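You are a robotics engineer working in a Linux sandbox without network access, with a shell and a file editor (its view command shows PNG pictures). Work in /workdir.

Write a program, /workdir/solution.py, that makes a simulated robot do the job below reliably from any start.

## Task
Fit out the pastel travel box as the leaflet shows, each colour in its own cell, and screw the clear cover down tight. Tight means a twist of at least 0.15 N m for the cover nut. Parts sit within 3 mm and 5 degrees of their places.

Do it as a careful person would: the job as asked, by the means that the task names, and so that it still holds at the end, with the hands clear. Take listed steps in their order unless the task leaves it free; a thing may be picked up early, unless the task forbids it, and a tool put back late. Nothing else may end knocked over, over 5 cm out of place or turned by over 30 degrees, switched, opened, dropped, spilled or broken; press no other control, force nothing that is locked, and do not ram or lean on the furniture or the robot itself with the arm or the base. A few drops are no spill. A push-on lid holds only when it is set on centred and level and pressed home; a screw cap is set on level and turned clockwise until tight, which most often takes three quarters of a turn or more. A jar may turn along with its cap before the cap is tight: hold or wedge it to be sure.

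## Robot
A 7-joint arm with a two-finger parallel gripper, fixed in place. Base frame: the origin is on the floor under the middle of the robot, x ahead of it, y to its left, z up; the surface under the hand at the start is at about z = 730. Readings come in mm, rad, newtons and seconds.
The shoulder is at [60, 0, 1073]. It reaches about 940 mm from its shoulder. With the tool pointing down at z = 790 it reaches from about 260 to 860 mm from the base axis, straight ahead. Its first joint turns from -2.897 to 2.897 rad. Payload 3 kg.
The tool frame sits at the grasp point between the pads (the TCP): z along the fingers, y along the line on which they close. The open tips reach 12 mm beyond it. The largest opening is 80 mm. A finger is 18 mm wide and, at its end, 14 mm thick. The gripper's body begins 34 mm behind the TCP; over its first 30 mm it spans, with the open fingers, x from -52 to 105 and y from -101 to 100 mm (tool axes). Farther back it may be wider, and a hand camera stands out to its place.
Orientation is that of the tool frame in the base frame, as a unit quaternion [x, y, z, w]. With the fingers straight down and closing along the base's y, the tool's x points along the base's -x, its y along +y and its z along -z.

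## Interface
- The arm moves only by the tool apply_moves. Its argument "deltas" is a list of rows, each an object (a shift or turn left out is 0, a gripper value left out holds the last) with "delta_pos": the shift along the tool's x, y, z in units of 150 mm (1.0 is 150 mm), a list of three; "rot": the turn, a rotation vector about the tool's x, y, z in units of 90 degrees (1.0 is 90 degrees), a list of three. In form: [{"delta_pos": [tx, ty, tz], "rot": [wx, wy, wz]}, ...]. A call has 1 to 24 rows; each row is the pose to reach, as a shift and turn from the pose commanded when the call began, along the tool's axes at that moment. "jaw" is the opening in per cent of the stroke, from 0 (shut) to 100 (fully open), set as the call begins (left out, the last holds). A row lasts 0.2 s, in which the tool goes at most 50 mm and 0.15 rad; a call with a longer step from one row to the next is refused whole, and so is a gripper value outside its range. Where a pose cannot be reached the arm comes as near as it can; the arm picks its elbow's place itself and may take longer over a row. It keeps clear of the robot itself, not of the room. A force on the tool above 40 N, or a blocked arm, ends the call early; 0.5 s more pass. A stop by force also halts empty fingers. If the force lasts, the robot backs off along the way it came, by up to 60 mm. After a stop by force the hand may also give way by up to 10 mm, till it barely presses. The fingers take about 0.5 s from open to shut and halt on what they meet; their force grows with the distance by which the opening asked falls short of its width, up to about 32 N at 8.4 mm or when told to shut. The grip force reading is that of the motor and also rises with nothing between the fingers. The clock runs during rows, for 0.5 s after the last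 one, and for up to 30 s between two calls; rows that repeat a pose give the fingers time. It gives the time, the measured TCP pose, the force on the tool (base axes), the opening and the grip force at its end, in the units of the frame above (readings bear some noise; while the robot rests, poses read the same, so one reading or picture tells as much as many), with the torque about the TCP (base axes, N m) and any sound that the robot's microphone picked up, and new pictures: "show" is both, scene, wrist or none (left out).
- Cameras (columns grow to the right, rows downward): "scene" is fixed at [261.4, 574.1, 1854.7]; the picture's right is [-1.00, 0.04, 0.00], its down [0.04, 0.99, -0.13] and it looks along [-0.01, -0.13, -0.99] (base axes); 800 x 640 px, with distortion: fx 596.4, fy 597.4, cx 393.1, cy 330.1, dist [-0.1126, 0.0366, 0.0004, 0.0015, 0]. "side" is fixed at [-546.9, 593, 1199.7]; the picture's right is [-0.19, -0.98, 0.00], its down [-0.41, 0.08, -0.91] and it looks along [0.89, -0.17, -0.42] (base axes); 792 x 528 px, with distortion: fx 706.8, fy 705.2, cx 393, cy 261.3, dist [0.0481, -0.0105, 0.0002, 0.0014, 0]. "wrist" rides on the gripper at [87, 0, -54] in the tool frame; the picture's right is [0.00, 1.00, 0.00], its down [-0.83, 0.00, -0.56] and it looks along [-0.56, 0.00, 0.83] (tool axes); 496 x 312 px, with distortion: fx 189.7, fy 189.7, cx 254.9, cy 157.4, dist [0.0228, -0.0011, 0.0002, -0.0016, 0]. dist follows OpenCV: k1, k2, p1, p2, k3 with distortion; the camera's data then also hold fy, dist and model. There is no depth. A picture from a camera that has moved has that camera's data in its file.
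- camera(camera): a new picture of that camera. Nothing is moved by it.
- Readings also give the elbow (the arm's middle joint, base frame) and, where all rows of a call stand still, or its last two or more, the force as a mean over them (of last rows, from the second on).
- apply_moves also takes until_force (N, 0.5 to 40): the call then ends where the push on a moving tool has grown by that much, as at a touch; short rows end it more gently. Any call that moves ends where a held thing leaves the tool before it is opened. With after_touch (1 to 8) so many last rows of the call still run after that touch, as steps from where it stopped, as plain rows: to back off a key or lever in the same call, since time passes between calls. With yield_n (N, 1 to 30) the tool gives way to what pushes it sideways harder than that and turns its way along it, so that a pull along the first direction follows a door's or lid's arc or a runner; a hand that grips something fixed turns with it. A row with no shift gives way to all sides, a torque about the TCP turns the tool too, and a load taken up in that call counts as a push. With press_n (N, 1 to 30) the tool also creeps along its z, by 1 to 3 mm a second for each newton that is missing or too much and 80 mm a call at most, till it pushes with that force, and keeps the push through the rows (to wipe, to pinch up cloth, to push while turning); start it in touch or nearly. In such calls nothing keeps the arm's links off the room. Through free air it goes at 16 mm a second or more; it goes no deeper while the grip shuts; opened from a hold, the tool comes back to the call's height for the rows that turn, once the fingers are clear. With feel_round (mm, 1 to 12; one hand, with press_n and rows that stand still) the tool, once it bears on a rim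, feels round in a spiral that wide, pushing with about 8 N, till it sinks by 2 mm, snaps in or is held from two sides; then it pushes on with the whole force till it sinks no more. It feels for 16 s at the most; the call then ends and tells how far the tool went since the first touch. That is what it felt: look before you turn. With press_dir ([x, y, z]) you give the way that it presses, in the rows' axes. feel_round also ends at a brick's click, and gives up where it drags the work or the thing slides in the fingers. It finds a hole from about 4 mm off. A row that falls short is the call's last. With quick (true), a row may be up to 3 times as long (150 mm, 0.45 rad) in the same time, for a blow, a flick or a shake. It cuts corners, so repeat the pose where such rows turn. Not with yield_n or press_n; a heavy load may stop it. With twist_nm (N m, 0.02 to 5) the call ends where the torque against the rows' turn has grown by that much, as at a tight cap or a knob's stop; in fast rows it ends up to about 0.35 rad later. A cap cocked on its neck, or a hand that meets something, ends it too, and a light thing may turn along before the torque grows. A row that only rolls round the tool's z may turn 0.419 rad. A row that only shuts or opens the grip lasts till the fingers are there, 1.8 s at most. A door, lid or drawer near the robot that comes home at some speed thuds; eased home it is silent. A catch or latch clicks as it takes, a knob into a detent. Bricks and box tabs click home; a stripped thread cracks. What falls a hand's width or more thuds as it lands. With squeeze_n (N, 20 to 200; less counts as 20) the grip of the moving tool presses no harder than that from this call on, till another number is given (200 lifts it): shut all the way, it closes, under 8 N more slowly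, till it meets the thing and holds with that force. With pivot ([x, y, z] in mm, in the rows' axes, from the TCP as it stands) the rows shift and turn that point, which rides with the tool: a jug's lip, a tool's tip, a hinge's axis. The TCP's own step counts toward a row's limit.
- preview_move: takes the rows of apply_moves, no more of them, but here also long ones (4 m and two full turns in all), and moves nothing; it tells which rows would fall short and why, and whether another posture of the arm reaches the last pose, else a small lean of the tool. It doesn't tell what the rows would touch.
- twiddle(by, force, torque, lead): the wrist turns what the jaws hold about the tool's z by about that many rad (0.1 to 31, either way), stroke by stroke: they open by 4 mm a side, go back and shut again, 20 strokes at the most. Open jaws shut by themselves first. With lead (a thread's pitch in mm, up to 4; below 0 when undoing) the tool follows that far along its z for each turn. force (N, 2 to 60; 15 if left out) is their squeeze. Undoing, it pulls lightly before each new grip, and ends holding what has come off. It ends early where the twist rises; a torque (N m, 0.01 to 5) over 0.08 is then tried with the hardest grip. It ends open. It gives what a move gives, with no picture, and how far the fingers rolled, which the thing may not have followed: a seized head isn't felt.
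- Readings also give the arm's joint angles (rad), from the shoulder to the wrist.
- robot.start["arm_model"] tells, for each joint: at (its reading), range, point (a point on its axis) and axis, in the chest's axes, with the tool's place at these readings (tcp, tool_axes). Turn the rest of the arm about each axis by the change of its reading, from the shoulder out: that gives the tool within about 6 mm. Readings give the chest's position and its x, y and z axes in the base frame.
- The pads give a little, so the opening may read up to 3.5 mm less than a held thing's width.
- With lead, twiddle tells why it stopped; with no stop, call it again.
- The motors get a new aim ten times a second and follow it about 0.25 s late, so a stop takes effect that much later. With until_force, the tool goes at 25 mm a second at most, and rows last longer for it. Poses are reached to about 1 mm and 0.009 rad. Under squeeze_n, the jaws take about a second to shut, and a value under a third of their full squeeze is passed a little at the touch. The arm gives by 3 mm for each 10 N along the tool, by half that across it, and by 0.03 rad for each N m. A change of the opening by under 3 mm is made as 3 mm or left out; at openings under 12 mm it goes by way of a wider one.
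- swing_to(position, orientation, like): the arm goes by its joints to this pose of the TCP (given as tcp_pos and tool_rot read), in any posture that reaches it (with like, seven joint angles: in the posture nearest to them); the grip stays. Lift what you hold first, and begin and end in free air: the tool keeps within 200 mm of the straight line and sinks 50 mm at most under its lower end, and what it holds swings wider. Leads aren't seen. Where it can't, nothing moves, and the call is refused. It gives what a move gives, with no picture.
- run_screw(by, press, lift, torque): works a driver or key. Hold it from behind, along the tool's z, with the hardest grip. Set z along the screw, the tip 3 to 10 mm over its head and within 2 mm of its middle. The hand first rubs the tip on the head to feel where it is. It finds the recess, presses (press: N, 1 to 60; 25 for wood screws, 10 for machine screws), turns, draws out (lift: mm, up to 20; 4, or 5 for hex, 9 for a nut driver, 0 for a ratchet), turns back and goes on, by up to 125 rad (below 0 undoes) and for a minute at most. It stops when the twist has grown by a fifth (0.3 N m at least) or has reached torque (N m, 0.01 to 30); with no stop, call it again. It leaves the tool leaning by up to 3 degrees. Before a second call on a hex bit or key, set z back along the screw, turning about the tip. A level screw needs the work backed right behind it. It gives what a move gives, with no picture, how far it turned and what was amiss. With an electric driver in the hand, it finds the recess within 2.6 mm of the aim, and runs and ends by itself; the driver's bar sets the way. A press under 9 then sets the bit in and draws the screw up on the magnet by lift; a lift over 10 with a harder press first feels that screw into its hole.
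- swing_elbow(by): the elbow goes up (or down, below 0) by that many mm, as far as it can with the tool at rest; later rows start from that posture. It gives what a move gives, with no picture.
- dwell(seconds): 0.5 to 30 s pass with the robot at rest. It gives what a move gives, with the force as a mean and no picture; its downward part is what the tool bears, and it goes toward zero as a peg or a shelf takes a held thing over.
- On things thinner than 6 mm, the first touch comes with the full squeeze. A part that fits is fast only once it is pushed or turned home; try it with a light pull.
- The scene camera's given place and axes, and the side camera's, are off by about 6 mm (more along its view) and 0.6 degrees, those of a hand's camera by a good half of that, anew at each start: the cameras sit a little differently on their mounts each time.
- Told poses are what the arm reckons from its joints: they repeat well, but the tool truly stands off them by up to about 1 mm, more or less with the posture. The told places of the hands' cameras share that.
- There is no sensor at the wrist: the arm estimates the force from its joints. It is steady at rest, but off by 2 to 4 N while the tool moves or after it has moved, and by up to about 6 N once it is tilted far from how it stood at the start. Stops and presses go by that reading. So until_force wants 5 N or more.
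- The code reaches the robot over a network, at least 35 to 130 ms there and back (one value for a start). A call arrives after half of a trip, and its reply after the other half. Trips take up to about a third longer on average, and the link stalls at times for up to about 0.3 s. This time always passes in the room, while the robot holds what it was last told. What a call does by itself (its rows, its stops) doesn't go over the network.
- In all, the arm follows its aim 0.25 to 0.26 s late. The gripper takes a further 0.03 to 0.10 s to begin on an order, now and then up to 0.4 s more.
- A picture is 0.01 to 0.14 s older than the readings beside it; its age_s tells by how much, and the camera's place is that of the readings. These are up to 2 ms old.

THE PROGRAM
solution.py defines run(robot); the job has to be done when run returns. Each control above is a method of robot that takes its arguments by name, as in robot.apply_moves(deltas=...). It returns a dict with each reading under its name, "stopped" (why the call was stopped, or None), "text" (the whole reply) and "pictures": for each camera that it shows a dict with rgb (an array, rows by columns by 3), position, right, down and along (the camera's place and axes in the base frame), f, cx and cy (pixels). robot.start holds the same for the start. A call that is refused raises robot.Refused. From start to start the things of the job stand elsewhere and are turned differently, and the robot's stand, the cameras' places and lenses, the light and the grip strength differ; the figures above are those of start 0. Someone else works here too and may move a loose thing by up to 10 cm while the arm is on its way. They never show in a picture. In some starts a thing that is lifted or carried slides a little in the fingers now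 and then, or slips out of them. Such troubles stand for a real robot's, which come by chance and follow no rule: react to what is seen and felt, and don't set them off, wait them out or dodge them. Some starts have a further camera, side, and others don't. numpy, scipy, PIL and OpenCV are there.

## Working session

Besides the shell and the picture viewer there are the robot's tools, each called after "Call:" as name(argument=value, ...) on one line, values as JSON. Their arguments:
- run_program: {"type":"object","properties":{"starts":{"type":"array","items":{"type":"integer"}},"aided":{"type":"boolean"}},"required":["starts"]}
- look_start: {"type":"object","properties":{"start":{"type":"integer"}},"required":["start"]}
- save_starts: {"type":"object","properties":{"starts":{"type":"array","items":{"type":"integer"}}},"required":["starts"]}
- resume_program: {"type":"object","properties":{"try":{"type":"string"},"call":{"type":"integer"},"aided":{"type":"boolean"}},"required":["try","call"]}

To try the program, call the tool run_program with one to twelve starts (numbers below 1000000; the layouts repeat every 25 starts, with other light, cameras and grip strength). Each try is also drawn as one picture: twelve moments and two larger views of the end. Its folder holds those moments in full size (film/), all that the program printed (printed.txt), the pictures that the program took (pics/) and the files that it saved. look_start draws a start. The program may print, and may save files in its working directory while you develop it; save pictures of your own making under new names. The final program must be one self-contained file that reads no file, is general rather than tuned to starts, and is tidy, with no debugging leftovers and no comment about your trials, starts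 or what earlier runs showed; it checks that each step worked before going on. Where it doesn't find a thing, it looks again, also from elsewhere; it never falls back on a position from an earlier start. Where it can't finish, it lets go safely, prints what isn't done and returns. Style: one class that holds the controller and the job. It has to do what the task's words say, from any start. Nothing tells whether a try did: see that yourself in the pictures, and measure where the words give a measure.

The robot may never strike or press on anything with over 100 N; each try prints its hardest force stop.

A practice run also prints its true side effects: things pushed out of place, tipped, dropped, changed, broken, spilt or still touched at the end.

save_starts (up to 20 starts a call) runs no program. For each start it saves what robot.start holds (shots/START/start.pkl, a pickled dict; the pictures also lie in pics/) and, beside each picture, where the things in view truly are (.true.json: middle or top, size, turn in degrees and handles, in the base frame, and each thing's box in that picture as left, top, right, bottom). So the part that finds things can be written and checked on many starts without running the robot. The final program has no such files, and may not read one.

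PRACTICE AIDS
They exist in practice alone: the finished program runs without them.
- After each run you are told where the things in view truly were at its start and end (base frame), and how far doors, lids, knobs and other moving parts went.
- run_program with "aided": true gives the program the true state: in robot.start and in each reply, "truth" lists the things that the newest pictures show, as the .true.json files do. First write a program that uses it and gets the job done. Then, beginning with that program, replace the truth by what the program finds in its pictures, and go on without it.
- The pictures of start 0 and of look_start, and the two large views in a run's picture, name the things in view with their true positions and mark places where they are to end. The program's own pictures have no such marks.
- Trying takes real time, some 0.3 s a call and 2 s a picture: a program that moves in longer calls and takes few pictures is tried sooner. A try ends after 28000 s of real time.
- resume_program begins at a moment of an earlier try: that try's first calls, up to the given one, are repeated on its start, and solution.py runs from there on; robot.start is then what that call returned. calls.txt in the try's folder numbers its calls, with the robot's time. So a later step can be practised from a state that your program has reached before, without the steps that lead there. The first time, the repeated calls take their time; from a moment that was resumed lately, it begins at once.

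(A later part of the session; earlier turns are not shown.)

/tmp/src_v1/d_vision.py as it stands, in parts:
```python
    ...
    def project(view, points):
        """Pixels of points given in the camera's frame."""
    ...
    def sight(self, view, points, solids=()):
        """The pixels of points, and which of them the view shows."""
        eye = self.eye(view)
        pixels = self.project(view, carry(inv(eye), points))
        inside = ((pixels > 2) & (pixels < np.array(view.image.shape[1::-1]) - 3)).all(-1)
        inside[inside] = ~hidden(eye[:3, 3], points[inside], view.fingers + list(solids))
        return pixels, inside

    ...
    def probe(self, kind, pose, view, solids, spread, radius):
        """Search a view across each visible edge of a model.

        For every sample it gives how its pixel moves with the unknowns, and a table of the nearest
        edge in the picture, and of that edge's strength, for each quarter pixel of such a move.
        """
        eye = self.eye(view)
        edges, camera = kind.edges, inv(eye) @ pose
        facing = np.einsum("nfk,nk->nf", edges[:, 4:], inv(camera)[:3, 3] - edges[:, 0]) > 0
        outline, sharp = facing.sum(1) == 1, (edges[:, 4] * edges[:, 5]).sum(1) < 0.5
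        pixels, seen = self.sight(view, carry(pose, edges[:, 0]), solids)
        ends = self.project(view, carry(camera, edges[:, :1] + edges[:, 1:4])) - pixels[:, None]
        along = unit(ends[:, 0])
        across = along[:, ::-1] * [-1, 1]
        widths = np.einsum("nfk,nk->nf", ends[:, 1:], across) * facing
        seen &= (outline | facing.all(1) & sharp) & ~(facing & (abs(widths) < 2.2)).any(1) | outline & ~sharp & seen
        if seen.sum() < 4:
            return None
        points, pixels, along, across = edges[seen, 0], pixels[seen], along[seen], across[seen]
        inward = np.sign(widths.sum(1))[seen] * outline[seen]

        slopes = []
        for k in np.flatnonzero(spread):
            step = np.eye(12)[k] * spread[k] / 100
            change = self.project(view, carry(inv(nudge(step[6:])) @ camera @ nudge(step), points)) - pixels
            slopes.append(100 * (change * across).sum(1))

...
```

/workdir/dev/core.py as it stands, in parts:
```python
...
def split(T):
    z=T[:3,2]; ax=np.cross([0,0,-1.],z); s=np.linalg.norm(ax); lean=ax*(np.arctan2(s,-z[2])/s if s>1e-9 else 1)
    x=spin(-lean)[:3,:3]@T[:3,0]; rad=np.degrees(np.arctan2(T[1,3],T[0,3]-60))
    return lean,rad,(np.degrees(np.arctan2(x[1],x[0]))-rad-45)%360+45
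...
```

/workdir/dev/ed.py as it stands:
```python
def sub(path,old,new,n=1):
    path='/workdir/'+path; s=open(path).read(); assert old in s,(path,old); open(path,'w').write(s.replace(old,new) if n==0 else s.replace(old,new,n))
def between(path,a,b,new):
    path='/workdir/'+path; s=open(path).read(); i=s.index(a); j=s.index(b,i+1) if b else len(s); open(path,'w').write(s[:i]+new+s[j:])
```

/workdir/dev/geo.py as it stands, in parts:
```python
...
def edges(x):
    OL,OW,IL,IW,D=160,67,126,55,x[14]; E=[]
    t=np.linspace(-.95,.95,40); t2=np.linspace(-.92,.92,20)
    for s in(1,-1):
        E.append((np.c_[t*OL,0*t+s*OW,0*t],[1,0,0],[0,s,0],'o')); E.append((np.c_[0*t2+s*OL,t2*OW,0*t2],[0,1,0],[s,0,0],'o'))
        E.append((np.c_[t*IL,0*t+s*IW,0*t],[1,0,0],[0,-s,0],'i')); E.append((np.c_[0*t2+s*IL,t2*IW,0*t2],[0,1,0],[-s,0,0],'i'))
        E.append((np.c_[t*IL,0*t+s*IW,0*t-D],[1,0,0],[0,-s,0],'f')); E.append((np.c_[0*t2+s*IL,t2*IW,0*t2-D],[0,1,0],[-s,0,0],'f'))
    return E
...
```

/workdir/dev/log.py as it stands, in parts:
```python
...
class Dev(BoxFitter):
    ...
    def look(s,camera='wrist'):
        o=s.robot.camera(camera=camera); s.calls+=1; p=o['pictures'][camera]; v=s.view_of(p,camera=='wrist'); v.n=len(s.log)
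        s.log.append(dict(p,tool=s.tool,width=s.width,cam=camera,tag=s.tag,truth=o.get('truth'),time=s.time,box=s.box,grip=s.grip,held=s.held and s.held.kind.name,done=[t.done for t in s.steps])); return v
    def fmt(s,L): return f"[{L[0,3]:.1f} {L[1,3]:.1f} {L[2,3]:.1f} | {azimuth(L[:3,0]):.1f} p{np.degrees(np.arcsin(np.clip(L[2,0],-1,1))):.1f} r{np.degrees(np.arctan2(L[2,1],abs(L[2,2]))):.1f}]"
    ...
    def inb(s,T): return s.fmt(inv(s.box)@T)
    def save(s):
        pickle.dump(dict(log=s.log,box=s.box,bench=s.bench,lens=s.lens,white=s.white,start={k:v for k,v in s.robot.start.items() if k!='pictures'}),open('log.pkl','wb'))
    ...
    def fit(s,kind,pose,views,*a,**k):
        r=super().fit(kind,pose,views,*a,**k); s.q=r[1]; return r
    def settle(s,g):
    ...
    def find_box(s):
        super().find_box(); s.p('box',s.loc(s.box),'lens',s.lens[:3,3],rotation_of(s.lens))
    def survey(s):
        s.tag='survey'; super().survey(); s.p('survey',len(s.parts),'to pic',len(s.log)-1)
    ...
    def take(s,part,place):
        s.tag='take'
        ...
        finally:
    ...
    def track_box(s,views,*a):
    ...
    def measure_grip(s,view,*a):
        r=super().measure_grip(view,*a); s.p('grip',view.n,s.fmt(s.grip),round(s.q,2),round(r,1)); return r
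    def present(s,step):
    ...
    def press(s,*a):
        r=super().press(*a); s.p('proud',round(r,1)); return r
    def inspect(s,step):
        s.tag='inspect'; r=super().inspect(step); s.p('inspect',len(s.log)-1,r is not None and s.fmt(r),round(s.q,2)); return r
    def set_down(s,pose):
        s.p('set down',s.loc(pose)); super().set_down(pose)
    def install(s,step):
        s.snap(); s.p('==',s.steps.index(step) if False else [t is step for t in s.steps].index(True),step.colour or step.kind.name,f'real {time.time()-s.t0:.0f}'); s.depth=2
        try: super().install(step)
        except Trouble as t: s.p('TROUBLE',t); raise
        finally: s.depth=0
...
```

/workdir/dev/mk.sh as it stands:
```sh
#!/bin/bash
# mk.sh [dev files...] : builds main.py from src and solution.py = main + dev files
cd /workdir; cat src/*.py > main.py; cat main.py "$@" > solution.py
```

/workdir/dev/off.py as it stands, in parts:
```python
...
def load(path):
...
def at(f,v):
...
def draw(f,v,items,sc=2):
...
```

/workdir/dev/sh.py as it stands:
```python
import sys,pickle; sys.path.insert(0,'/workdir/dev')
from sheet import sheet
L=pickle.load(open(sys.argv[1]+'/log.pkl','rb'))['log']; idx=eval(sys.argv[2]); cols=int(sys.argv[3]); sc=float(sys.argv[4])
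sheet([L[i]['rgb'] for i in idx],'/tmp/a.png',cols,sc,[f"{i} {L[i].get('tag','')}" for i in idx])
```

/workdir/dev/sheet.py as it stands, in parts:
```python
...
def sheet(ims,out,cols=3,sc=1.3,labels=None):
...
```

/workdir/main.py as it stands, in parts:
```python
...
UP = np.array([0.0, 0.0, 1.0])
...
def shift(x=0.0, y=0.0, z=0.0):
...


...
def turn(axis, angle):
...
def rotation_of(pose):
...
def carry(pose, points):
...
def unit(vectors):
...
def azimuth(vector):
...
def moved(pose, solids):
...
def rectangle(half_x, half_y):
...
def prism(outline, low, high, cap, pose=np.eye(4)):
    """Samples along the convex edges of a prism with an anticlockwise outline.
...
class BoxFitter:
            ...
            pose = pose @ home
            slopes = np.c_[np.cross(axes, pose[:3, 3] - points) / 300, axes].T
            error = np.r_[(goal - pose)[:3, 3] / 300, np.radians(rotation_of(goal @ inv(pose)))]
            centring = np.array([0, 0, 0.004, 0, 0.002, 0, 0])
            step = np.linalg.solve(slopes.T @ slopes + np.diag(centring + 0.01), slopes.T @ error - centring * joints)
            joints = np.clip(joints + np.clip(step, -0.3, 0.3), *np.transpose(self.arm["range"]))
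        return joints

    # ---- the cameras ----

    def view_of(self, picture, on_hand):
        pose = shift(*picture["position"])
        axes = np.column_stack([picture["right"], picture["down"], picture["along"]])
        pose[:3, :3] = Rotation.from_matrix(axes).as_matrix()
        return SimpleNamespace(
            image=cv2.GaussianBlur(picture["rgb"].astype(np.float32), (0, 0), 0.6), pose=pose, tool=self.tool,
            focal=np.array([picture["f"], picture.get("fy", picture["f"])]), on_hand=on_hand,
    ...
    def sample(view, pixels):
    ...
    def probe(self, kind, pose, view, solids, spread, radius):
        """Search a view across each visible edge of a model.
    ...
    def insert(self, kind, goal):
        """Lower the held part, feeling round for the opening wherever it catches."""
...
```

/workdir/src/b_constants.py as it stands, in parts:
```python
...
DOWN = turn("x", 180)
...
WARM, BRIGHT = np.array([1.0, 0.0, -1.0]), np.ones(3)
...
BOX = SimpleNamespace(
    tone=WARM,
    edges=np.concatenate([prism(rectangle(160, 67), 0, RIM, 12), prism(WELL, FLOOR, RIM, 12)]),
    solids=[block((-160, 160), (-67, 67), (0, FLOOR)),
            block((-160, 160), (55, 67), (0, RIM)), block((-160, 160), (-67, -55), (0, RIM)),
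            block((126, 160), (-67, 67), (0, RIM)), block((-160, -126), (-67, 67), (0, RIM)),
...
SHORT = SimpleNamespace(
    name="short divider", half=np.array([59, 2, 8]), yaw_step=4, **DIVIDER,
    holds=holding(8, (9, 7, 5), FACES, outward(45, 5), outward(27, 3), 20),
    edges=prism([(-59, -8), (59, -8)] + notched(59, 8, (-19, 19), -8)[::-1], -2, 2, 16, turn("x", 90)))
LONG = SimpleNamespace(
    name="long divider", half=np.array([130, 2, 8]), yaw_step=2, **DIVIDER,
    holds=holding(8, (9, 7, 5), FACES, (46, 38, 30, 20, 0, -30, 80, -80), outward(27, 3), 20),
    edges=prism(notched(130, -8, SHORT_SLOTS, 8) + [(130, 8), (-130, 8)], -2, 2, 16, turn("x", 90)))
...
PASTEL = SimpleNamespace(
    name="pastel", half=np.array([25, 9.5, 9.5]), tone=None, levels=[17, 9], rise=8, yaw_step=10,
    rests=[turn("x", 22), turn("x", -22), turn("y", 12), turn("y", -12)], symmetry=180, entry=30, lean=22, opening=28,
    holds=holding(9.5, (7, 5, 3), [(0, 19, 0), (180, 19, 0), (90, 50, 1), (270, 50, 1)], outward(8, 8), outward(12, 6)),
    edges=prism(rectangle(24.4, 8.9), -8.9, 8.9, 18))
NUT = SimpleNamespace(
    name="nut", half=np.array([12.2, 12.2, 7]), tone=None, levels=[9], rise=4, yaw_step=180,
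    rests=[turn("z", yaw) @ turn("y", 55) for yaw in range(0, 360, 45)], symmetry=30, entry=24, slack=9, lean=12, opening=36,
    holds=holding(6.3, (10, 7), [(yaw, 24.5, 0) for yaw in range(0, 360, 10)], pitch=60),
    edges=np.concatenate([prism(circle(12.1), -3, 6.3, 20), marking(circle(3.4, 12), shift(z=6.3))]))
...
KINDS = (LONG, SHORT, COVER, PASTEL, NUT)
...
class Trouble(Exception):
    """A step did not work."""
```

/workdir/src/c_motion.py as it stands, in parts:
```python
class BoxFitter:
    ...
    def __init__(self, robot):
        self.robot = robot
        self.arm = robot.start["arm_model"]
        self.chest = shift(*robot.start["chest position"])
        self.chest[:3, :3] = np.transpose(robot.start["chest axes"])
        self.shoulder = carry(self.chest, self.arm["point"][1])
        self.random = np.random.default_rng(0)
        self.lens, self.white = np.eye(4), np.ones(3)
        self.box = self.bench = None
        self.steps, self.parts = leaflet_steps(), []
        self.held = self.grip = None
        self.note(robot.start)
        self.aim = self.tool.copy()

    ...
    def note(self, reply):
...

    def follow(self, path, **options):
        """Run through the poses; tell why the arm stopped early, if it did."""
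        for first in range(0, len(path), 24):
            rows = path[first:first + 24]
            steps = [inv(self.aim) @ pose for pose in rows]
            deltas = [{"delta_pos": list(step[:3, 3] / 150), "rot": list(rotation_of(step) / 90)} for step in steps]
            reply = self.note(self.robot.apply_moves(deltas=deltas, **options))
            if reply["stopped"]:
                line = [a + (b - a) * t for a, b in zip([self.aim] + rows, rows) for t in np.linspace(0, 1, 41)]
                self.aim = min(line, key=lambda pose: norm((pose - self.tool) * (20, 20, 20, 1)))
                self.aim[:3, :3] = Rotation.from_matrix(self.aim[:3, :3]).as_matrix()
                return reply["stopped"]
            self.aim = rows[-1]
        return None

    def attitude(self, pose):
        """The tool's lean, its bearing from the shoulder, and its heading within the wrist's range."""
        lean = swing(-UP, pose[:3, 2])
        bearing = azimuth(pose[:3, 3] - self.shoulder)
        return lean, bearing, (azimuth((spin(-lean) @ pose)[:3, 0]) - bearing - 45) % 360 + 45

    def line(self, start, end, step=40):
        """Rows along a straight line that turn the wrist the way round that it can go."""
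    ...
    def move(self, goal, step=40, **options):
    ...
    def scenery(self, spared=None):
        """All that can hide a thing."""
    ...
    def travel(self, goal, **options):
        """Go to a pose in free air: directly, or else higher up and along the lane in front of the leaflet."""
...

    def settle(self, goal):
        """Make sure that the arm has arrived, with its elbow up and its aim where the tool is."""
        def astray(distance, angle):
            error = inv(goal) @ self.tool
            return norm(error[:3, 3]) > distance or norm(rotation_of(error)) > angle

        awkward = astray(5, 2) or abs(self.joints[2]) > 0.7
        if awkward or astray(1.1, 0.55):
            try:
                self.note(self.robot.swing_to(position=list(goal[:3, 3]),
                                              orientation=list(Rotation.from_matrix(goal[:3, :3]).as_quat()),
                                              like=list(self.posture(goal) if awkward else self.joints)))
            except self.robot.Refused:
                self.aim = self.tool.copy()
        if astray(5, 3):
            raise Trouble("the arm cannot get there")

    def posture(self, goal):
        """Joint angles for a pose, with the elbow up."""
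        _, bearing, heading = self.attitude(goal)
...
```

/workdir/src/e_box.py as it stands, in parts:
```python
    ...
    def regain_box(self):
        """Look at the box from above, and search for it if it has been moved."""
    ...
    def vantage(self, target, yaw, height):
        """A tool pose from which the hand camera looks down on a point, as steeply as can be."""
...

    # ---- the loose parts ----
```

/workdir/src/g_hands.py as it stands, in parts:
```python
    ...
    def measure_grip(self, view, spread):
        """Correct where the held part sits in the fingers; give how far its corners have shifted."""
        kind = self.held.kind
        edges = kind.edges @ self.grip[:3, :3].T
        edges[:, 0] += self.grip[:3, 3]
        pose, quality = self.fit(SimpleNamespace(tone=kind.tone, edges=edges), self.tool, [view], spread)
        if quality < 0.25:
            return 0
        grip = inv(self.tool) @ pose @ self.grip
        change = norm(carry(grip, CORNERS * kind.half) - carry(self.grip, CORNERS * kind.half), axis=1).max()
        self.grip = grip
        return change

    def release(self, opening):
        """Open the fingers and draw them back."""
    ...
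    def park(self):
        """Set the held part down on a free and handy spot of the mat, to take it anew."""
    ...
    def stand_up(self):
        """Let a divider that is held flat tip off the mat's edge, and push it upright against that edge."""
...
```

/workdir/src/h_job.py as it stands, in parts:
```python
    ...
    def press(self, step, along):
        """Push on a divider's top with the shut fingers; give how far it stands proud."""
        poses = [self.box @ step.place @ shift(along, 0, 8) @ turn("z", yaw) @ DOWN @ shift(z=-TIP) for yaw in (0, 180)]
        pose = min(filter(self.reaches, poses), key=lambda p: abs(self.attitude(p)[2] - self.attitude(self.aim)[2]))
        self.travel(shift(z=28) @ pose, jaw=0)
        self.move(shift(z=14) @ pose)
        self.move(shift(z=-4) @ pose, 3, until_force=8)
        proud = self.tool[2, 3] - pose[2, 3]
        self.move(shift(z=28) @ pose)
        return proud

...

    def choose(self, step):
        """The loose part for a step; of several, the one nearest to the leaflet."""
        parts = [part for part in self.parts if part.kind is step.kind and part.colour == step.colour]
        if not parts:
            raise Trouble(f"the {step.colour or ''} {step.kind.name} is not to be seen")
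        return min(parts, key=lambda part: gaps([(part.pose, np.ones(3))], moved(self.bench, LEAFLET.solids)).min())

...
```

View /workdir/start0/pics/000_scene.png

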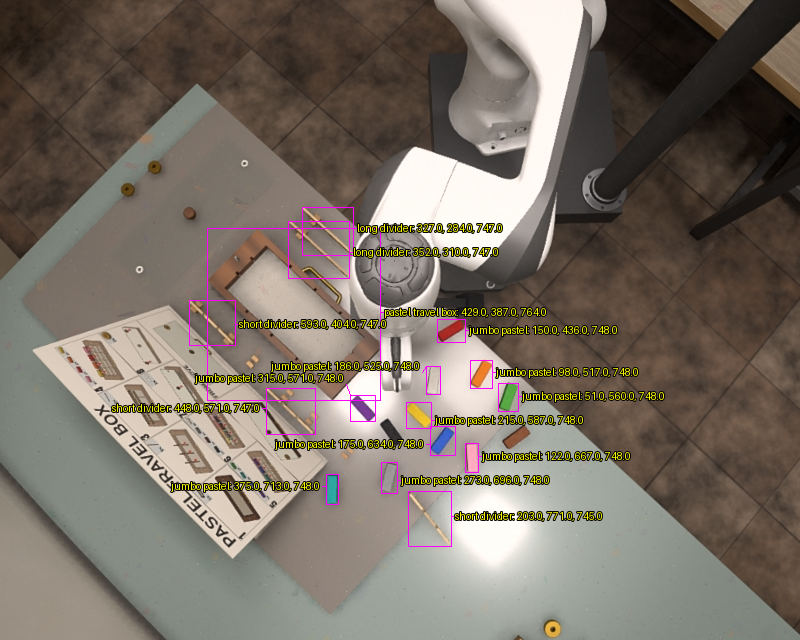

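```bash
cd /workdir && python dev/sh.py runs/020_start0 "[134,135,136,158,62,110]" 2 1.0; sed -n '494,503p' runs/020_start0/calls.txt | cut -c1-250
```

```text
494 657.8 s camera
495 658.6 s apply_moves
496 660.1 s apply_moves
497 720.3 s twiddle
498 721.6 s apply_moves
499 723.3 s apply_moves
500 724.1 s apply_moves
501 728.4 s swing_to
502 728.5 s camera
503 729.6 s apply_moves
```

View /tmp/a.png

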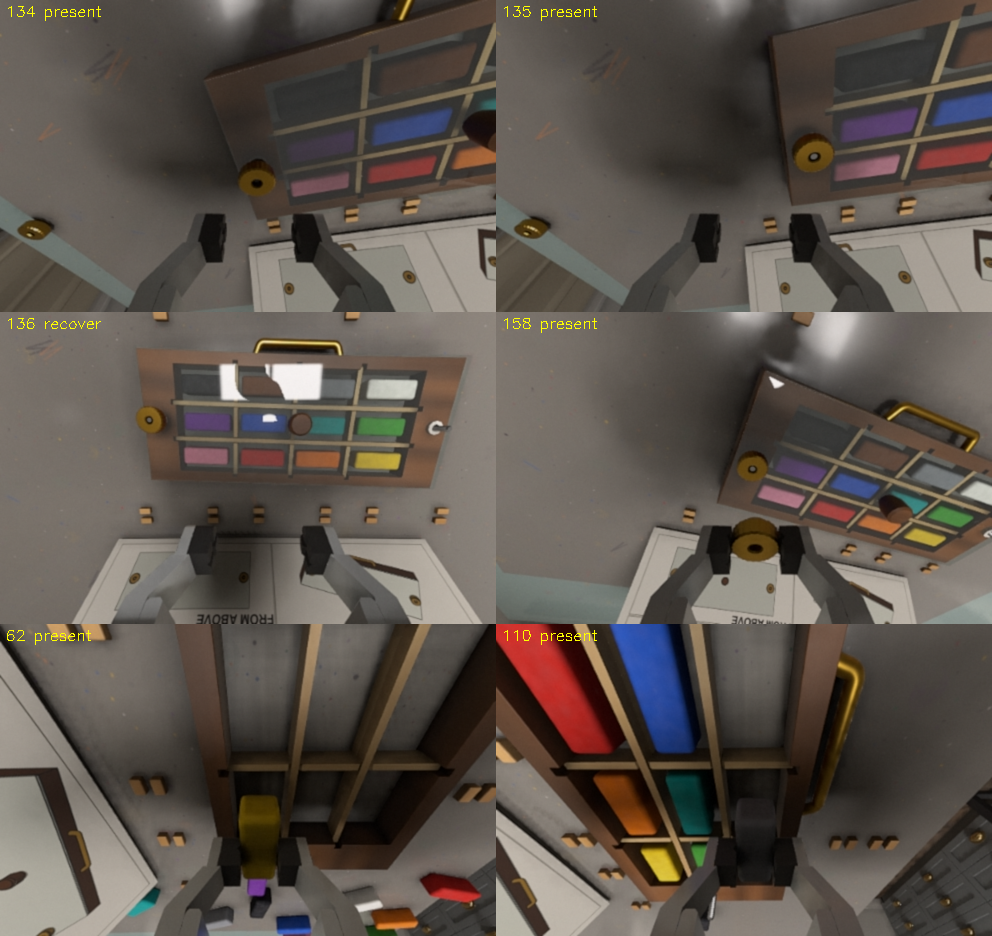

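```bash
cd /workdir && cat dev/s0.py; cat > dev/x9.py <<'E'

class R(Dev):
    def restore(s,run,i):
        S=STATE; s.box,s.bench,s.lens,s.white=(np.array(S[k]) for k in ('box','bench','lens','white'))
        for t,d in zip(s.steps,S['done']): t.done=d
        s.parts=[SimpleNamespace(kind=[k for k in KINDS if k.name==n][0],colour=c,pose=np.array(p),quality=q) for n,c,p,q in S['parts']]
def run(robot):
    s=R(robot); s.restore(0,0)
    print(s.arm['range'][6],s.joints.round(2),s.attitude(s.tool)); print(robot.start['text'][:600])
    s.move(shift(z=45)@s.aim,10); print(s.joints.round(2),s.inb(s.tool))
    v=s.look(); p,q=s.fit(BOX,s.box,[v],(5,5,0,0,0,2),s.scenery()); print(s.inb(p),q)
    s.save()
E
cat > dev/st.py <<'E'
# st.py run index -> prints STATE=... for a resume
import sys,pickle,numpy as np
S=pickle.load(open('/workdir/runs/'+sys.argv[1]+'/states.pkl','rb'))[int(sys.argv[2])]
def c(x):
    if isinstance(x,np.ndarray): return x.tolist()
    if isinstance(x,(list,tuple)): return [c(y) for y in x]
    if isinstance(x,np.generic): return x.item()
    return x
print('\nSTATE=',{k:c(v) for k,v in S.items()}); print('call',S['call'],'done',sum(S['done']),file=sys.stderr)
E
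python dev/st.py 020_start0 18 > /tmp/state.py; dev/mk.sh dev/log.py /tmp/state.py dev/x9.py
```

```text
class P(Dev):
    def __init__(s,robot):
        super().__init__(robot)
        s.box=s.bench=np.array([[0.7068105398922878, 0.7074028984229374, 0.0, 434.98757734121705], [-0.7074028984229372, 0.7068105398922877, 0.0, 394.83032613729796], [0.0, 0.0, 1.0, 738.4], [0.0, 0.0, 0.0, 1.0]]); s.lens=np.array([[0.9999934619451603, 0.0011232519361485534, -0.0034372040994818825, -1.3305662904116622], [-0.0011265515617656604, 0.9999989063778321, -0.0009581882481036685, 0.6811861941763478], [0.003436124053674453, 0.0009620541710627137, 0.9999936337313652, 0.426011534135026], [0.0, 0.0, 0.0, 1.0]])
    def at(s,x,y,z,yaw=0,roll=0,pitch=0): return s.box@shift(x,y,z)@turn('z',yaw)@DOWN@turn('x',roll)@turn('y',pitch)
    def rep(s,t=''):
        o=s.reply; R=s.box[:3,:3].T
        print(t,o['time_s'],s.loc(s.tool),'F',np.round(R@o['ft_force'],1),'M',np.round(R@o['moment'],2),'w',o['width'],o['gripper_force'],(o['stopped'] or '')[:70],[l for l in o['text'].split('\n') if 'sound' in l.lower()] or '')
    def said(s): print('   >>',s.reply['text'].split('time_s')[0][:600])call 475 done 18
```

Call:
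resume_program(try="020_start0", call=497)

```text
start 0: the program ran to its end; ended at 722 s after 2 calls; force stops 0; side effects: none; picture: runs/021_start0/film.png
truly, at the start (base frame, mm): pastel travel box middle [429.0, 387.0, 764.0], turned -45.0 degrees; short divider middle [203.0, 771.0, 745.0], turned 126.0 degrees; short divider middle [448.0, 571.0, 747.0], turned -45.0 degrees; short divider middle [593.0, 404.0, 747.0], turned -45.0 degrees; long divider middle [327.0, 284.0, 747.0], turned -45.0 degrees; long divider middle [352.0, 310.0, 747.0], turned -45.0 degrees; jumbo pastel middle [215.0, 587.0, 748.0], turned -46.0 degrees; jumbo pastel middle [98.0, 517.0, 748.0], turned 58.0 degrees; jumbo pastel middle [150.0, 436.0, 748.0], turned 30.0 degrees; jumbo pastel middle [122.0, 667.0, 748.0], turned -89.0 degrees; jumbo pastel middle [51.0, 560.0, 748.0], turned 67.0 degrees; jumbo pastel middle [375.0, 713.0, 748.0], turned -93.0 degrees; jumbo pastel middle [175.0, 634.0, 748.0], turned 51.0 degrees; jumbo pastel middle [315.0, 571.0, 748.0], turned -49.0 degrees; jumbo pastel middle [186.0, 525.0, 748.0], turned -101.0 degrees; jumbo pastel middle [273.0, 696.0, 748.0], turned -106.0 degrees
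truly, at the end (base frame, mm): pastel travel box middle [431.0, 389.0, 764.0], turned -45.0 degrees; short divider middle [484.0, 351.0, 755.0], turned 45.0 degrees; short divider middle [393.0, 441.0, 755.0], turned -135.0 degrees; short divider middle [438.0, 396.0, 755.0], turned 45.0 degrees; long divider middle [425.0, 382.0, 755.0], turned -45.0 degrees; long divider middle [452.0, 409.0, 755.0], turned -45.0 degrees; jumbo pastel middle [395.0, 492.0, 756.0], turned -45.0 degrees; jumbo pastel middle [443.0, 444.0, 756.0], turned -45.0 degrees; jumbo pastel middle [488.0, 400.0, 756.0], turned -45.0 degrees; jumbo pastel middle [534.0, 354.0, 756.0], turned 135.0 degrees; jumbo pastel middle [371.0, 462.0, 756.0], turned -45.0 degrees; jumbo pastel middle [416.0, 418.0, 756.0], turned 135.0 degrees; jumbo pastel middle [461.0, 372.0, 756.0], turned -45.0 degrees; jumbo pastel middle [506.0, 329.0, 756.0], turned -45.0 degrees; jumbo pastel middle [342.0, 438.0, 756.0], turned -45.0 degrees; jumbo pastel middle [387.0, 394.0, 756.0], turned -45.0 degrees
[-3.64774, 2.07694] [ 1.1  0.6 -0.5  2.1  0.6  0.5  2.1] (array([ 0.6, -0.1,  0. ]), np.float64(31.57617705525709), np.float64(399.7790271105666))
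time_s: 720.3
tcp_pos: [539.7, 294.8, 790.8]
tool_rot: [0.812, 0.583, 0.004, -0.004]
ft_force: [-0.3, -0.4, 0.4]
mean force: [0.02, -0.64, 0.16]
moment: [0.07, 0.01, 0.04]
width: 37.2
gripper_force: 0.1
joint angles: [1.056, 0.595, -0.469, 2.131, 0.548, 0.524, 2.068]
elbow: [210.0, 189.1, 1293.2]
chest position: [-0.1, -0.1, 1073.1]
chest axes: [[1.0, 0.0, 0.0], [0.0, 1.0, 0.0], [0.0, 0.0, 1.0]]
fingers rolled: 18.151
strokes: 7
[ 1.2  0.5 -0.6  2.1  0.6  0.6  2.1] [144.7 -0.9 97.7 | 116.0 p0.6 r-0.1]
[-0.0 0.0 0.0 | -0.0 p0.0 r0.0] 0
```

```bash
cd /workdir && python - <<'E'
import re
s=open('dev/x9.py').read()
s=s[:s.index('def run')]+'''def run(robot):
    s=R(robot); s.restore(0,0)
    def said(): print(s.time,s.joints.round(2),s.inb(s.tool),s.reply['stopped'],s.reply['text'].split('time_s')[0][:400])
    s.move(shift(z=30)@s.aim,10); said()
    heading = turn("z", s.attitude(s.tool)[1] + 180) @ DOWN
    s.follow(s.line(s.aim,shift(*(s.tool[:3,3]+[0,0,15]))@heading)[:24]); said()
    s.aim=s.tool.copy()
    s.follow(s.line(s.aim,shift(*(s.tool[:3,3]))@heading)[:24]); said()
    s.save()
'''
open('dev/x9.py','w').write(s)
E
dev/mk.sh dev/log.py /tmp/state.py dev/x9.py
```

```text
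(no output)
```

Call:
resume_program(try="020_start0", call=497)

```text
start 0: the program ran to its end; ended at 724 s after 3 calls; force stops 0; side effects: none; picture: runs/022_start0/film.png
truly, at the start (base frame, mm): pastel travel box middle [429.0, 387.0, 764.0], turned -45.0 degrees; short divider middle [203.0, 771.0, 745.0], turned 126.0 degrees; short divider middle [448.0, 571.0, 747.0], turned -45.0 degrees; short divider middle [593.0, 404.0, 747.0], turned -45.0 degrees; long divider middle [327.0, 284.0, 747.0], turned -45.0 degrees; long divider middle [352.0, 310.0, 747.0], turned -45.0 degrees; jumbo pastel middle [215.0, 587.0, 748.0], turned -46.0 degrees; jumbo pastel middle [98.0, 517.0, 748.0], turned 58.0 degrees; jumbo pastel middle [150.0, 436.0, 748.0], turned 30.0 degrees; jumbo pastel middle [122.0, 667.0, 748.0], turned -89.0 degrees; jumbo pastel middle [51.0, 560.0, 748.0], turned 67.0 degrees; jumbo pastel middle [375.0, 713.0, 748.0], turned -93.0 degrees; jumbo pastel middle [175.0, 634.0, 748.0], turned 51.0 degrees; jumbo pastel middle [315.0, 571.0, 748.0], turned -49.0 degrees; jumbo pastel middle [186.0, 525.0, 748.0], turned -101.0 degrees; jumbo pastel middle [273.0, 696.0, 748.0], turned -106.0 degrees
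truly, at the end (base frame, mm): pastel travel box middle [431.0, 389.0, 764.0], turned -45.0 degrees; short divider middle [484.0, 351.0, 755.0], turned 45.0 degrees; short divider middle [393.0, 441.0, 755.0], turned -135.0 degrees; short divider middle [438.0, 396.0, 755.0], turned 45.0 degrees; long divider middle [425.0, 382.0, 755.0], turned -45.0 degrees; long divider middle [452.0, 409.0, 755.0], turned -45.0 degrees; jumbo pastel middle [395.0, 492.0, 756.0], turned -45.0 degrees; jumbo pastel middle [443.0, 444.0, 756.0], turned -45.0 degrees; jumbo pastel middle [488.0, 400.0, 756.0], turned -45.0 degrees; jumbo pastel middle [534.0, 354.0, 756.0], turned 135.0 degrees; jumbo pastel middle [371.0, 462.0, 756.0], turned -45.0 degrees; jumbo pastel middle [416.0, 418.0, 756.0], turned 135.0 degrees; jumbo pastel middle [461.0, 372.0, 756.0], turned -45.0 degrees; jumbo pastel middle [506.0, 329.0, 756.0], turned -45.0 degrees; jumbo pastel middle [342.0, 438.0, 756.0], turned -45.0 degrees; jumbo pastel middle [387.0, 394.0, 756.0], turned -45.0 degrees
721.6 [ 1.1  0.6 -0.6  2.1  0.6  0.6  2.1] [145.5 -1.1 82.6 | 115.9 p0.6 r-0.1] None 
723.3 [ 1.8  1.4 -1.4  2.1  1.5  1.3  2.1] [143.2 -1.1 84.9 | 91.8 p0.8 r-0.3] None 
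724.1 [ 1.8  1.4 -1.4  2.1  1.5  1.3  2.1] [143.7 -1.3 84.8 | 91.8 p0.8 r-0.3] None
```

```bash
cd /workdir && cat > /tmp/t.py <<'E'
import sys; sys.path.insert(0,'/workdir/dev')
from off import *
f,V=load('020_start0')
ims=[]
for i in (61,71,94,104,120,127):
    v=V[i]; at(f,v); k=f.held.kind
    im=draw(f,v,[(k,f.tool@f.grip)],4)
    ims.append(im[600:1120,860:1220] if k is PASTEL else im[600:1120,860:1220])
sheet(ims,'/tmp/a.png',6,0.62,[str(i) for i in range(6)])
E
python /tmp/t.py
```

```text
(no output)
```

View /tmp/a.png

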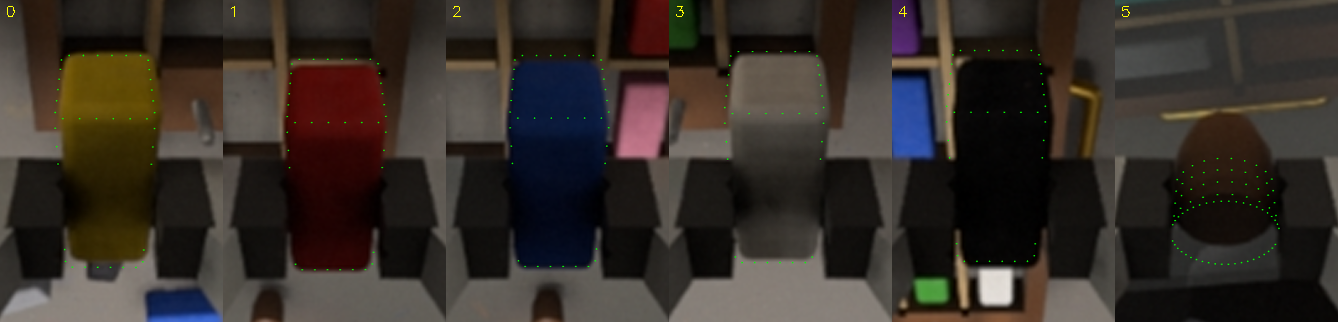

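```bash
cd /workdir && python - <<'E'
import sys; sys.path.insert(0,'dev')
from ed import *
sub('src/d_vision.py','''        facing = np.einsum("nfk,nk->nf", edges[:, 4:], inv(camera)[:3, 3] - edges[:, 0]) > 0
        outline, sharp = facing.sum(1) == 1, (edges[:, 4] * edges[:, 5]).sum(1) < 0.5
        pixels, seen = self.sight(view, carry(pose, edges[:, 0]), solids)
        ends = self.project(view, carry(camera, edges[:, :1] + edges[:, 1:4])) - pixels[:, None]
''','''        exposure = np.einsum("nfk,nk->nf", edges[:, 4:], inv(camera)[:3, 3] - edges[:, 0])
        facing = exposure > 0
        outline, sharp = facing.sum(1) == 1, (edges[:, 4] * edges[:, 5]).sum(1) < 0.5
        bulge = np.einsum("nf,nfk->nk", np.where(outline[:, None], abs(exposure[:, ::-1]), 1), edges[:, 4:])
        points = edges[:, 0] + getattr(kind, "rounding", 0) * unit(bulge)
        pixels, seen = self.sight(view, carry(pose, points), solids)
        ends = self.project(view, carry(camera, points[:, None] + edges[:, 1:4])) - pixels[:, None]
''')
sub('src/d_vision.py','points, pixels, along, across = edges[seen, 0], pixels[seen]','points, pixels, along, across = points[seen], pixels[seen]')
E
dev/mk.sh; cat > /tmp/t.py <<'E'
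import sys; sys.path.insert(0,'/workdir/dev')
from off import *
f,V=load('020_start0')
for r,h in ((1.5,9.5),(2,9.5),(2.5,9.5),(3,9.5),(2,9.25)):
  print('r',r,h); R=[]
  for i in (61,66,71,77,82,89,94,99,104,109,115,120):
    v=V[i]; at(f,v); G=f.grip
    e=prism(rectangle(25-r,h-r),r-h,h-r,18)@G[:3,:3].T; e[:,0]+=G[:3,3]
    m=SimpleNamespace(tone=None,edges=e,rounding=r); row=[]
    for w in (v,V[i+1]):
        _,firm=f.fit(m,w.tool,[w],(.4,.4,.4,.3,.5,.3),starts=20)
        p,q=f.fit(m,w.tool,[w],(3,.4,3,.3,4,.3)); d=inv(w.tool)@p; g=d@G
        row+=[*(g-G)[[0,2],3],rotation_of(d)[1],firm*10,q*10]
    R.append(row)
  R=np.array(R)
  if (r,h)==(2,9.5): print(R)
  print(np.median(R,0),R.std(0))
E
python /tmp/t.py
```

```text
r 1.5 9.5
[-1.   0.4  2.6  3.5  5.9 -1.2 -0.1  1.9  4.3  5.9] [1.1 1.2 2.5 0.9 0.5 0.7 0.9 2.8 1.2 0.9]
r 2 9.5
[[ 1.4 -0.3  3.   3.6  5.6  0.9 -0.6  3.6  4.7  5.7]
 [-1.3  0.4  0.5  5.1  6.4 -1.   0.1  0.7  5.8  6.5]
 [-0.9  0.7 -1.1  6.2  6.6 -1.4 -1.  -3.1  5.3  6.8]
 [-0.2 -1.4  4.5  4.6  6.1 -1.  -0.7  3.   4.5  6.1]
 [-1.9  0.8  0.   4.3  6.3 -1.2 -0.2  0.4  4.8  6.3]
 [-2.2  1.7  0.1  3.4  6.3 -0.7  0.2  2.4  5.2  6.5]
 [-2.5  1.2 -0.6  4.3  6.5 -1.5  0.4  1.1  4.4  6.2]
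 [ 0.5 -0.   3.1  4.1  6.2  0.2  0.   2.6  4.1  5.1]
 [ 0.2 -0.4  3.3  3.   5.5 -0.1  0.5  2.9  4.9  6.3]
 [ 1.2 -3.1  3.4  2.8  5.5 -2.1 -1.4 -2.4  2.7  4.7]
 [-1.   0.6  1.4  4.3  5.5 -1.2 -0.6 -5.4  3.5  5.6]
 [ 0.2 -2.4  2.3  1.8  4.7 -0.9 -2.  -1.3  1.1  3.7]]
[-0.6  0.2  1.9  4.2  6.1 -1.  -0.4  0.9  4.6  6.1] [1.2 1.4 1.8 1.1 0.5 0.8 0.7 2.7 1.3 0.9]
r 2.5 9.5
[-0.4 -0.5  1.2  4.6  6.1 -0.5 -0.6  0.5  5.1  6.2] [1.3 1.4 2.7 1.2 0.6 0.7 0.7 3.2 1.3 0.8]
r 3 9.5
[-0.2 -0.5 -0.1  5.1  6.1 -0.1 -0.7  0.3  5.4  6.2] [1.2 1.5 2.6 1.1 0.6 0.7 0.9 2.4 1.4 0.8]
r 2 9.25
[-0.  -0.5  2.   5.2  6.1  0.2 -1.5  1.4  4.9  6.1] [1.  1.3 1.8 1.1 0.5 0.7 1.  3.7 1.1 0.8]
```

```bash
cd /workdir && python - <<'E'
import sys; sys.path.insert(0,'dev')
from ed import *
sub('src/b_constants.py','edges=prism(rectangle(24.4, 8.9), -8.9, 8.9, 18))','edges=prism(rectangle(22.3, 6.8), -6.8, 6.8, 18), rounding=2.7)')
between('src/c_motion.py','    def follow(','    def attitude','''    def stands_at(self, pose, distance, angle):
        error = inv(pose) @ self.tool
        return norm(error[:3, 3]) < distance and norm(rotation_of(error)) < angle

    def follow(self, path, **options):
        """Run through the poses; tell why the arm stopped early, if it did."""
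        for first in range(0, len(path), 24):
            rows = path[first:first + 24]
            steps = [inv(self.aim) @ pose for pose in rows]
            deltas = [{"delta_pos": list(step[:3, 3] / 150), "rot": list(rotation_of(step) / 90)} for step in steps]
            stopped = self.note(self.robot.apply_moves(deltas=deltas, **options))["stopped"]
            if stopped or not self.stands_at(rows[-1], 8, 4):
                line = [a + (b - a) * t for a, b in zip([self.aim] + rows, rows) for t in np.linspace(0, 1, 41)]
                self.aim = min(line, key=lambda pose: norm((pose - self.tool) * (20, 20, 20, 1)))
                self.aim[:3, :3] = Rotation.from_matrix(self.aim[:3, :3]).as_matrix()
                if not self.stands_at(self.aim, 3, 2):
                    self.aim = self.tool.copy()
                return stopped or "the arm fell short"
            self.aim = rows[-1]
        return None

''')
between('src/c_motion.py','    def settle(','    # ---- the cameras' if False else '', '''    def settle(self, goal):
        """Keep the elbow up, and the arm's aim where the tool is."""
        if abs(self.joints[2]) > 0.5:
            self.note(self.robot.swing_elbow(by=200))
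        if not self.stands_at(goal, 1.1, 0.55):
            try:
                self.note(self.robot.swing_to(position=list(goal[:3, 3]), like=list(self.joints),
                                              orientation=list(Rotation.from_matrix(goal[:3, :3]).as_quat())))
            except self.robot.Refused:
                self.aim = self.tool.copy()

    def rise(self, height):
        """Go straight up, then turn the wrist away from the end of its range."""
        self.follow([shift(z=z) @ self.aim for z in np.linspace(0, height, int(height / 15) + 2)[1:]])
        roll = np.degrees(np.clip(self.joints[6], -2.6, 1) - self.joints[6])
        if roll:
            self.follow([self.aim @ turn("z", roll * t / 10) for t in range(1, 11)])

''')
sub('src/c_motion.py','''        self.arm = robot.start["arm_model"]
        self.chest = shift(*robot.start["chest position"])
        self.chest[:3, :3] = np.transpose(robot.start["chest axes"])
        self.shoulder = carry(self.chest, self.arm["point"][1])
''','''        chest = shift(*robot.start["chest position"])
        chest[:3, :3] = np.transpose(robot.start["chest axes"])
        self.shoulder = carry(chest, robot.start["arm_model"]["point"][1])
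''')
sub('src/g_hands.py','''        pose, quality = self.fit(SimpleNamespace(tone=kind.tone, edges=edges), self.tool, [view], spread)
        if quality < 0.25:
            return 0
''','''        model = SimpleNamespace(**{**vars(kind), "edges": edges})
        pose, firm = self.fit(model, self.tool, [view], (0.7, 0.4, 0.7, 0.3, 0.5, 0.3), starts=20)
        slid, quality = self.fit(model, self.tool, [view], spread)
        if quality > firm + 0.12:
            pose = slid
        elif firm < 0.25:
            return 0
''')
between('src/h_job.py','    def inspect(','    def choose','''    def inspect(self, step, part):
        """Look at a part in the box; give its pose relative to its place."""
        self.travel(self.vantage((self.box @ step.place)[:3, 3], azimuth((inv(self.bench) @ self.aim)[:3, 0]),
                                 110 + step.kind.half[0] / 2))
        views = [self.look()]
        self.track_box(views)
        part.pose, quality = self.fit(step.kind, self.box @ step.place, views, (2.5, 2.5, 0.5, 0.3, 0.3, 2),
                                      self.scenery(part))
        if quality < 0.3:
            raise Trouble(f"the {step.kind.name} is not in its place")
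        return inv(self.box @ step.place) @ part.pose

    def tighten(self, step):
        """Turn a nut on its stud down till it is tight."""
        proud = 5
        for _ in range(8):
            heading = turn("z", self.attitude(self.box @ step.place @ DOWN)[1] + 180) @ DOWN
            self.travel(shift(*carry(self.box @ step.place, UP * 55)) @ heading, jaw=NUT.opening / 0.8)
            views = [self.look()]
            self.track_box(views, (5, 5, 0, 0, 0, 2))
            nut, quality = self.fit(NUT, self.box @ step.place @ shift(z=proud), views, (0.3, 0.3, 3, 0, 0, 0))
            if quality < 0.3:
                raise Trouble("the nut is not on its stud")
            proud = (nut - self.box @ step.place)[2, 3]
            pose = shift(*carry(self.box @ step.place, UP * (max(proud, 0) + 8.5))) @ heading
            self.move(shift(z=20) @ pose)
            self.move(pose, 5, until_force=8)
            reply = self.note(self.robot.twiddle(by=25, force=15, torque=0.22, lead=1))
            self.aim = self.tool.copy()
            self.rise(45)
            if "twist" in (reply["stopped"] or "") and abs(reply["fingers rolled"]) < 1.5 and proud < 2:
                return
        raise Trouble("the nut does not get tight")

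''')
between('src/h_job.py','    def install(','def run(','''    def bring(self, step, part):
        """Fetch a part and put it in its place."""
        kind = step.kind
        for _ in range(3):
            if self.take(part, step.place):
                break
            if kind in (SHORT, LONG) and abs(self.grip[1, 2]) > 0.7:
                self.stand_up()
            else:
                self.park()
        else:
            raise Trouble(f"there is no good grip on the {kind.name}")
        goal = self.present(step)
        if kind is PASTEL:
            self.move(goal, 4, until_force=6)
        else:
            self.insert(kind, goal)
        part.pose = self.box @ step.place
        self.release(kind.opening)

    def install(self, step):
        kind, part = step.kind, self.choose(step)
        self.bring(step, part)
        if kind is NUT:
            self.tighten(step)
        elif kind in (SHORT, LONG):
            if max(abs(self.press(step, sign * kind.half[0] * 0.7)) for sign in (1, -1)) > 2:
                raise Trouble(f"the {kind.name} is not home")
        self.inspect(step, part)
        self.parts = [other for other in self.parts if other is not part]
        step.done = True

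    def recover(self):
        """Empty the hand and find out anew where things are."""
        if self.held and self.width > 1.5:
            self.rise(30)
            self.regain_box()
            self.park()
        self.held = self.grip = None
        self.set_jaws(min(80, self.width + 8))
        self.rise(60)
        self.regain_box()
        self.survey()

    def work(self):
        self.find_box()
        self.survey()
        for step in self.steps:
            for attempt in range(3):
                try:
                    if attempt:
                        self.recover()
                    self.install(step)
                    break
                except Trouble as trouble:
                    print(trouble)
            else:
                return


''')
sub('src/h_job.py','''        self.move(shift(z=28) @ pose)
        return proud''','''        self.move(shift(z=28) @ pose)
        return proud''')
sub('src/h_job.py','self.travel(shift(z=28) @ pose, jaw=0)','self.travel(shift(z=28) @ pose, jaw=0)')
sub('src/e_box.py','''    # ---- the loose parts ----

''','')
# dev log
sub('dev/log.py','''    def inspect(s,step):
        s.tag='inspect'; r=super().inspect(step); s.p('inspect',len(s.log)-1,r is not None and s.fmt(r),round(s.q,2)); return r''','''    def inspect(s,step,part):
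        s.tag='inspect'
        try: return super().inspect(step,part)
        finally: s.p('inspect',len(s.log)-1,s.fmt(inv(s.box@step.place)@part.pose),round(s.q,2))
    def follow(s,path,**k):
        if s.held and getattr(s,'fresh',0): s.fresh=0; s.tag='ref'; s.look(); r=super().follow(path,**k); s.tag='lifted'; s.look(); return r
        return super().follow(path,**k)
    def set_jaws(s,o,**k):
        super().set_jaws(o,**k); s.fresh=(o==0)''')
sub('dev/log.py',"s.p('grip',view.n,s.fmt(s.grip),round(s.q,2),round(r,1))","s.p('grip',view.n,s.fmt(s.grip),round(s.q0,2),round(s.q,2),round(r,1))")
sub('dev/log.py',"s.q=r[1]; return r","s.q0=getattr(s,'q',0); s.q=r[1]; return r")
E
dev/mk.sh; cat > /tmp/t.py <<'E'
import sys; sys.path.insert(0,'/workdir/dev')
from off import *
f,V=load('020_start0')
rng=np.random.default_rng(1)
def warm(f,v,box):
    pts=np.array([(x,y,30) for x in range(-150,151,10) for y in (-61,61)]+[(x,y,30) for x in (-153,-134,134,153) for y in (-45,-30,-15,15,30,45)],float)
    px,ok=f.sight(v,carry(box,pts),f.hs)
    if ok.sum()<4: return -1
    c=f.sample(v,px[ok][None])[0]; w=np.log(c/f.white+15)@WARM
    return (w>0.12).mean()
good=[];bad=[]
for v in V[30:135]:
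    if v.tag not in('present','inspect'): continue
    at(f,v); box=f.box; f.parts=[]
    f.hs=moved(f.tool@f.grip,f.held.kind.solids) if f.held else []
    p,q=f.fit(BOX,box,[v],(3,3,0,0,0,1.5),f.scenery()+f.hs,80); good.append((q,warm(f,v,p)))
    for k in range(3):
        a=rng.uniform(0,6.28); d=rng.uniform(15,100); f.box=box@shift(d*np.cos(a),d*np.sin(a))@turn('z',rng.normal()*5*(k>0))
        p,q=f.fit(BOX,f.box,[v],(3,3,0,0,0,1.5),f.scenery()+f.hs,80); bad.append((q,warm(f,v,p),*(inv(box)@p)[:2,3]))
good=np.array(good);bad=np.array(bad); np.set_printoptions(precision=2)
print(np.percentile(good,[0,5,50],axis=0)); print(len(bad),np.percentile(bad[:,:2],[50,90,99,100],axis=0)); print(bad[(bad[:,0]>.3)&(bad[:,1]>.7)])
E
python /tmp/t.py
```

```text
[[ 0.46 -1.  ]
 [ 0.5   0.92]
 [ 0.57  1.  ]]
192 [[0.13 0.39]
 [0.26 0.78]
 [0.4  0.97]
 [0.49 1.  ]]
[[  0.4    0.78  63.55  -0.27]
 [  0.32   0.92 -20.87  -0.94]
 [  0.37   0.91  76.16  -0.19]
 [  0.41   0.97 -63.82  -0.86]
 [  0.3    1.    32.31  -0.9 ]
 [  0.33   0.97  78.37   0.49]
 [  0.33   0.88 -32.56  -0.22]
 [  0.3    0.94 -26.15  -0.22]
 [  0.39   0.89  30.71   0.39]
 [  0.33   0.79  -0.32  -9.64]]
```

```bash
cd /workdir && cat > /tmp/t.py <<'E'
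import sys; sys.path.insert(0,'/workdir/dev')
from off import *
f,V=load('020_start0')
rng=np.random.default_rng(1)
ENDS=SimpleNamespace(tone=WARM,edges=BOX.edges[abs(BOX.edges[:,1,0])<.5])
good=[];bad=[]
def ev(v):
    p,q=f.fit(BOX,f.box,[v],(3,3,0,0,0,1.5),f.scenery()+f.hs,80)
    return p,q,f.fit(ENDS,p,[v],(.3,.3,0,0,0,0),f.scenery()+f.hs,1)[1]
for v in V[30:135]:
    if v.tag not in('present','inspect'): continue
    at(f,v); box=f.box; f.parts=[]
    f.hs=moved(f.tool@f.grip,f.held.kind.solids) if f.held else []
    good.append(ev(v)[1:])
    for k in range(4):
        a=rng.uniform(0,6.28) if k else np.pi*rng.integers(2); d=rng.uniform(15,100); f.box=box@shift(d*np.cos(a),d*np.sin(a))@turn('z',rng.normal()*5*(k>1))
        p,q,e=ev(v); bad.append((q,e,*(inv(box)@p)[:2,3]))
good=np.array(good);bad=np.array(bad); np.set_printoptions(precision=2)
print(np.percentile(good,[0,5,50],axis=0)); print(len(bad),np.percentile(bad[:,:2],[50,90,99,100],axis=0)); print(bad[(bad[:,0]>.35)&(bad[:,1]>.22)])
E
python /tmp/t.py
```

```text
[[0.46 0.  ]
 [0.5  0.44]
 [0.57 0.54]]
256 [[0.17 0.09]
 [0.33 0.18]
 [0.45 0.38]
 [0.62 0.61]]
[[  0.4    0.35 -59.64  -0.19]
 [  0.49   0.34 -60.94   1.26]
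 [  0.42   0.3  -59.01  -1.12]
 [  0.42   0.33  64.19  -0.07]
 [  0.36   0.27 -55.95   0.22]
 [  0.41   0.38  63.94  -0.88]
 [  0.62   0.61  95.     0.38]
 [  0.4    0.27 -63.78  -0.19]
 [  0.4    0.3   63.39  -0.14]
 [  0.4    0.32  63.03  -0.18]]
```

```bash
cd /workdir && cat > /tmp/t.py <<'E'
import sys; sys.path.insert(0,'/workdir/dev')
from off import *
f,V=load('020_start0')
ENDS=SimpleNamespace(tone=WARM,edges=BOX.edges[abs(BOX.edges[:,1,0])<.5])
for v in V[30:135]:
    if v.tag not in('present','inspect'): continue
    at(f,v); f.parts=[]
    f.hs=moved(f.tool@f.grip,f.held.kind.solids) if f.held else []
    p,q=f.fit(BOX,f.box,[v],(3,3,0,0,0,1.5),f.scenery()+f.hs,80); e=f.fit(ENDS,p,[v],(.3,.3,0,0,0,0),f.scenery()+f.hs,1)[1]
    pr=f.probe(ENDS,p,v,f.scenery()+f.hs,np.r_[1.,np.zeros(11)],4)
    if e<.45 or len(pr[0])<25: print(v.n,v.tag,v.l['held'],round(q,2),round(e,2),pr and len(pr[0]))
E
python /tmp/t.py
```

```text
51 inspect None 0.56 0.43 90
79 inspect None 0.49 0.44 110
89 present pastel 0.49 0.44 142
112 inspect None 0.53 0.44 103
128 present cover 0.59 0 None
132 present nut 0.59 0.56 20
133 present nut 0.57 0.45 8
134 present None 0.59 0.55 8
```

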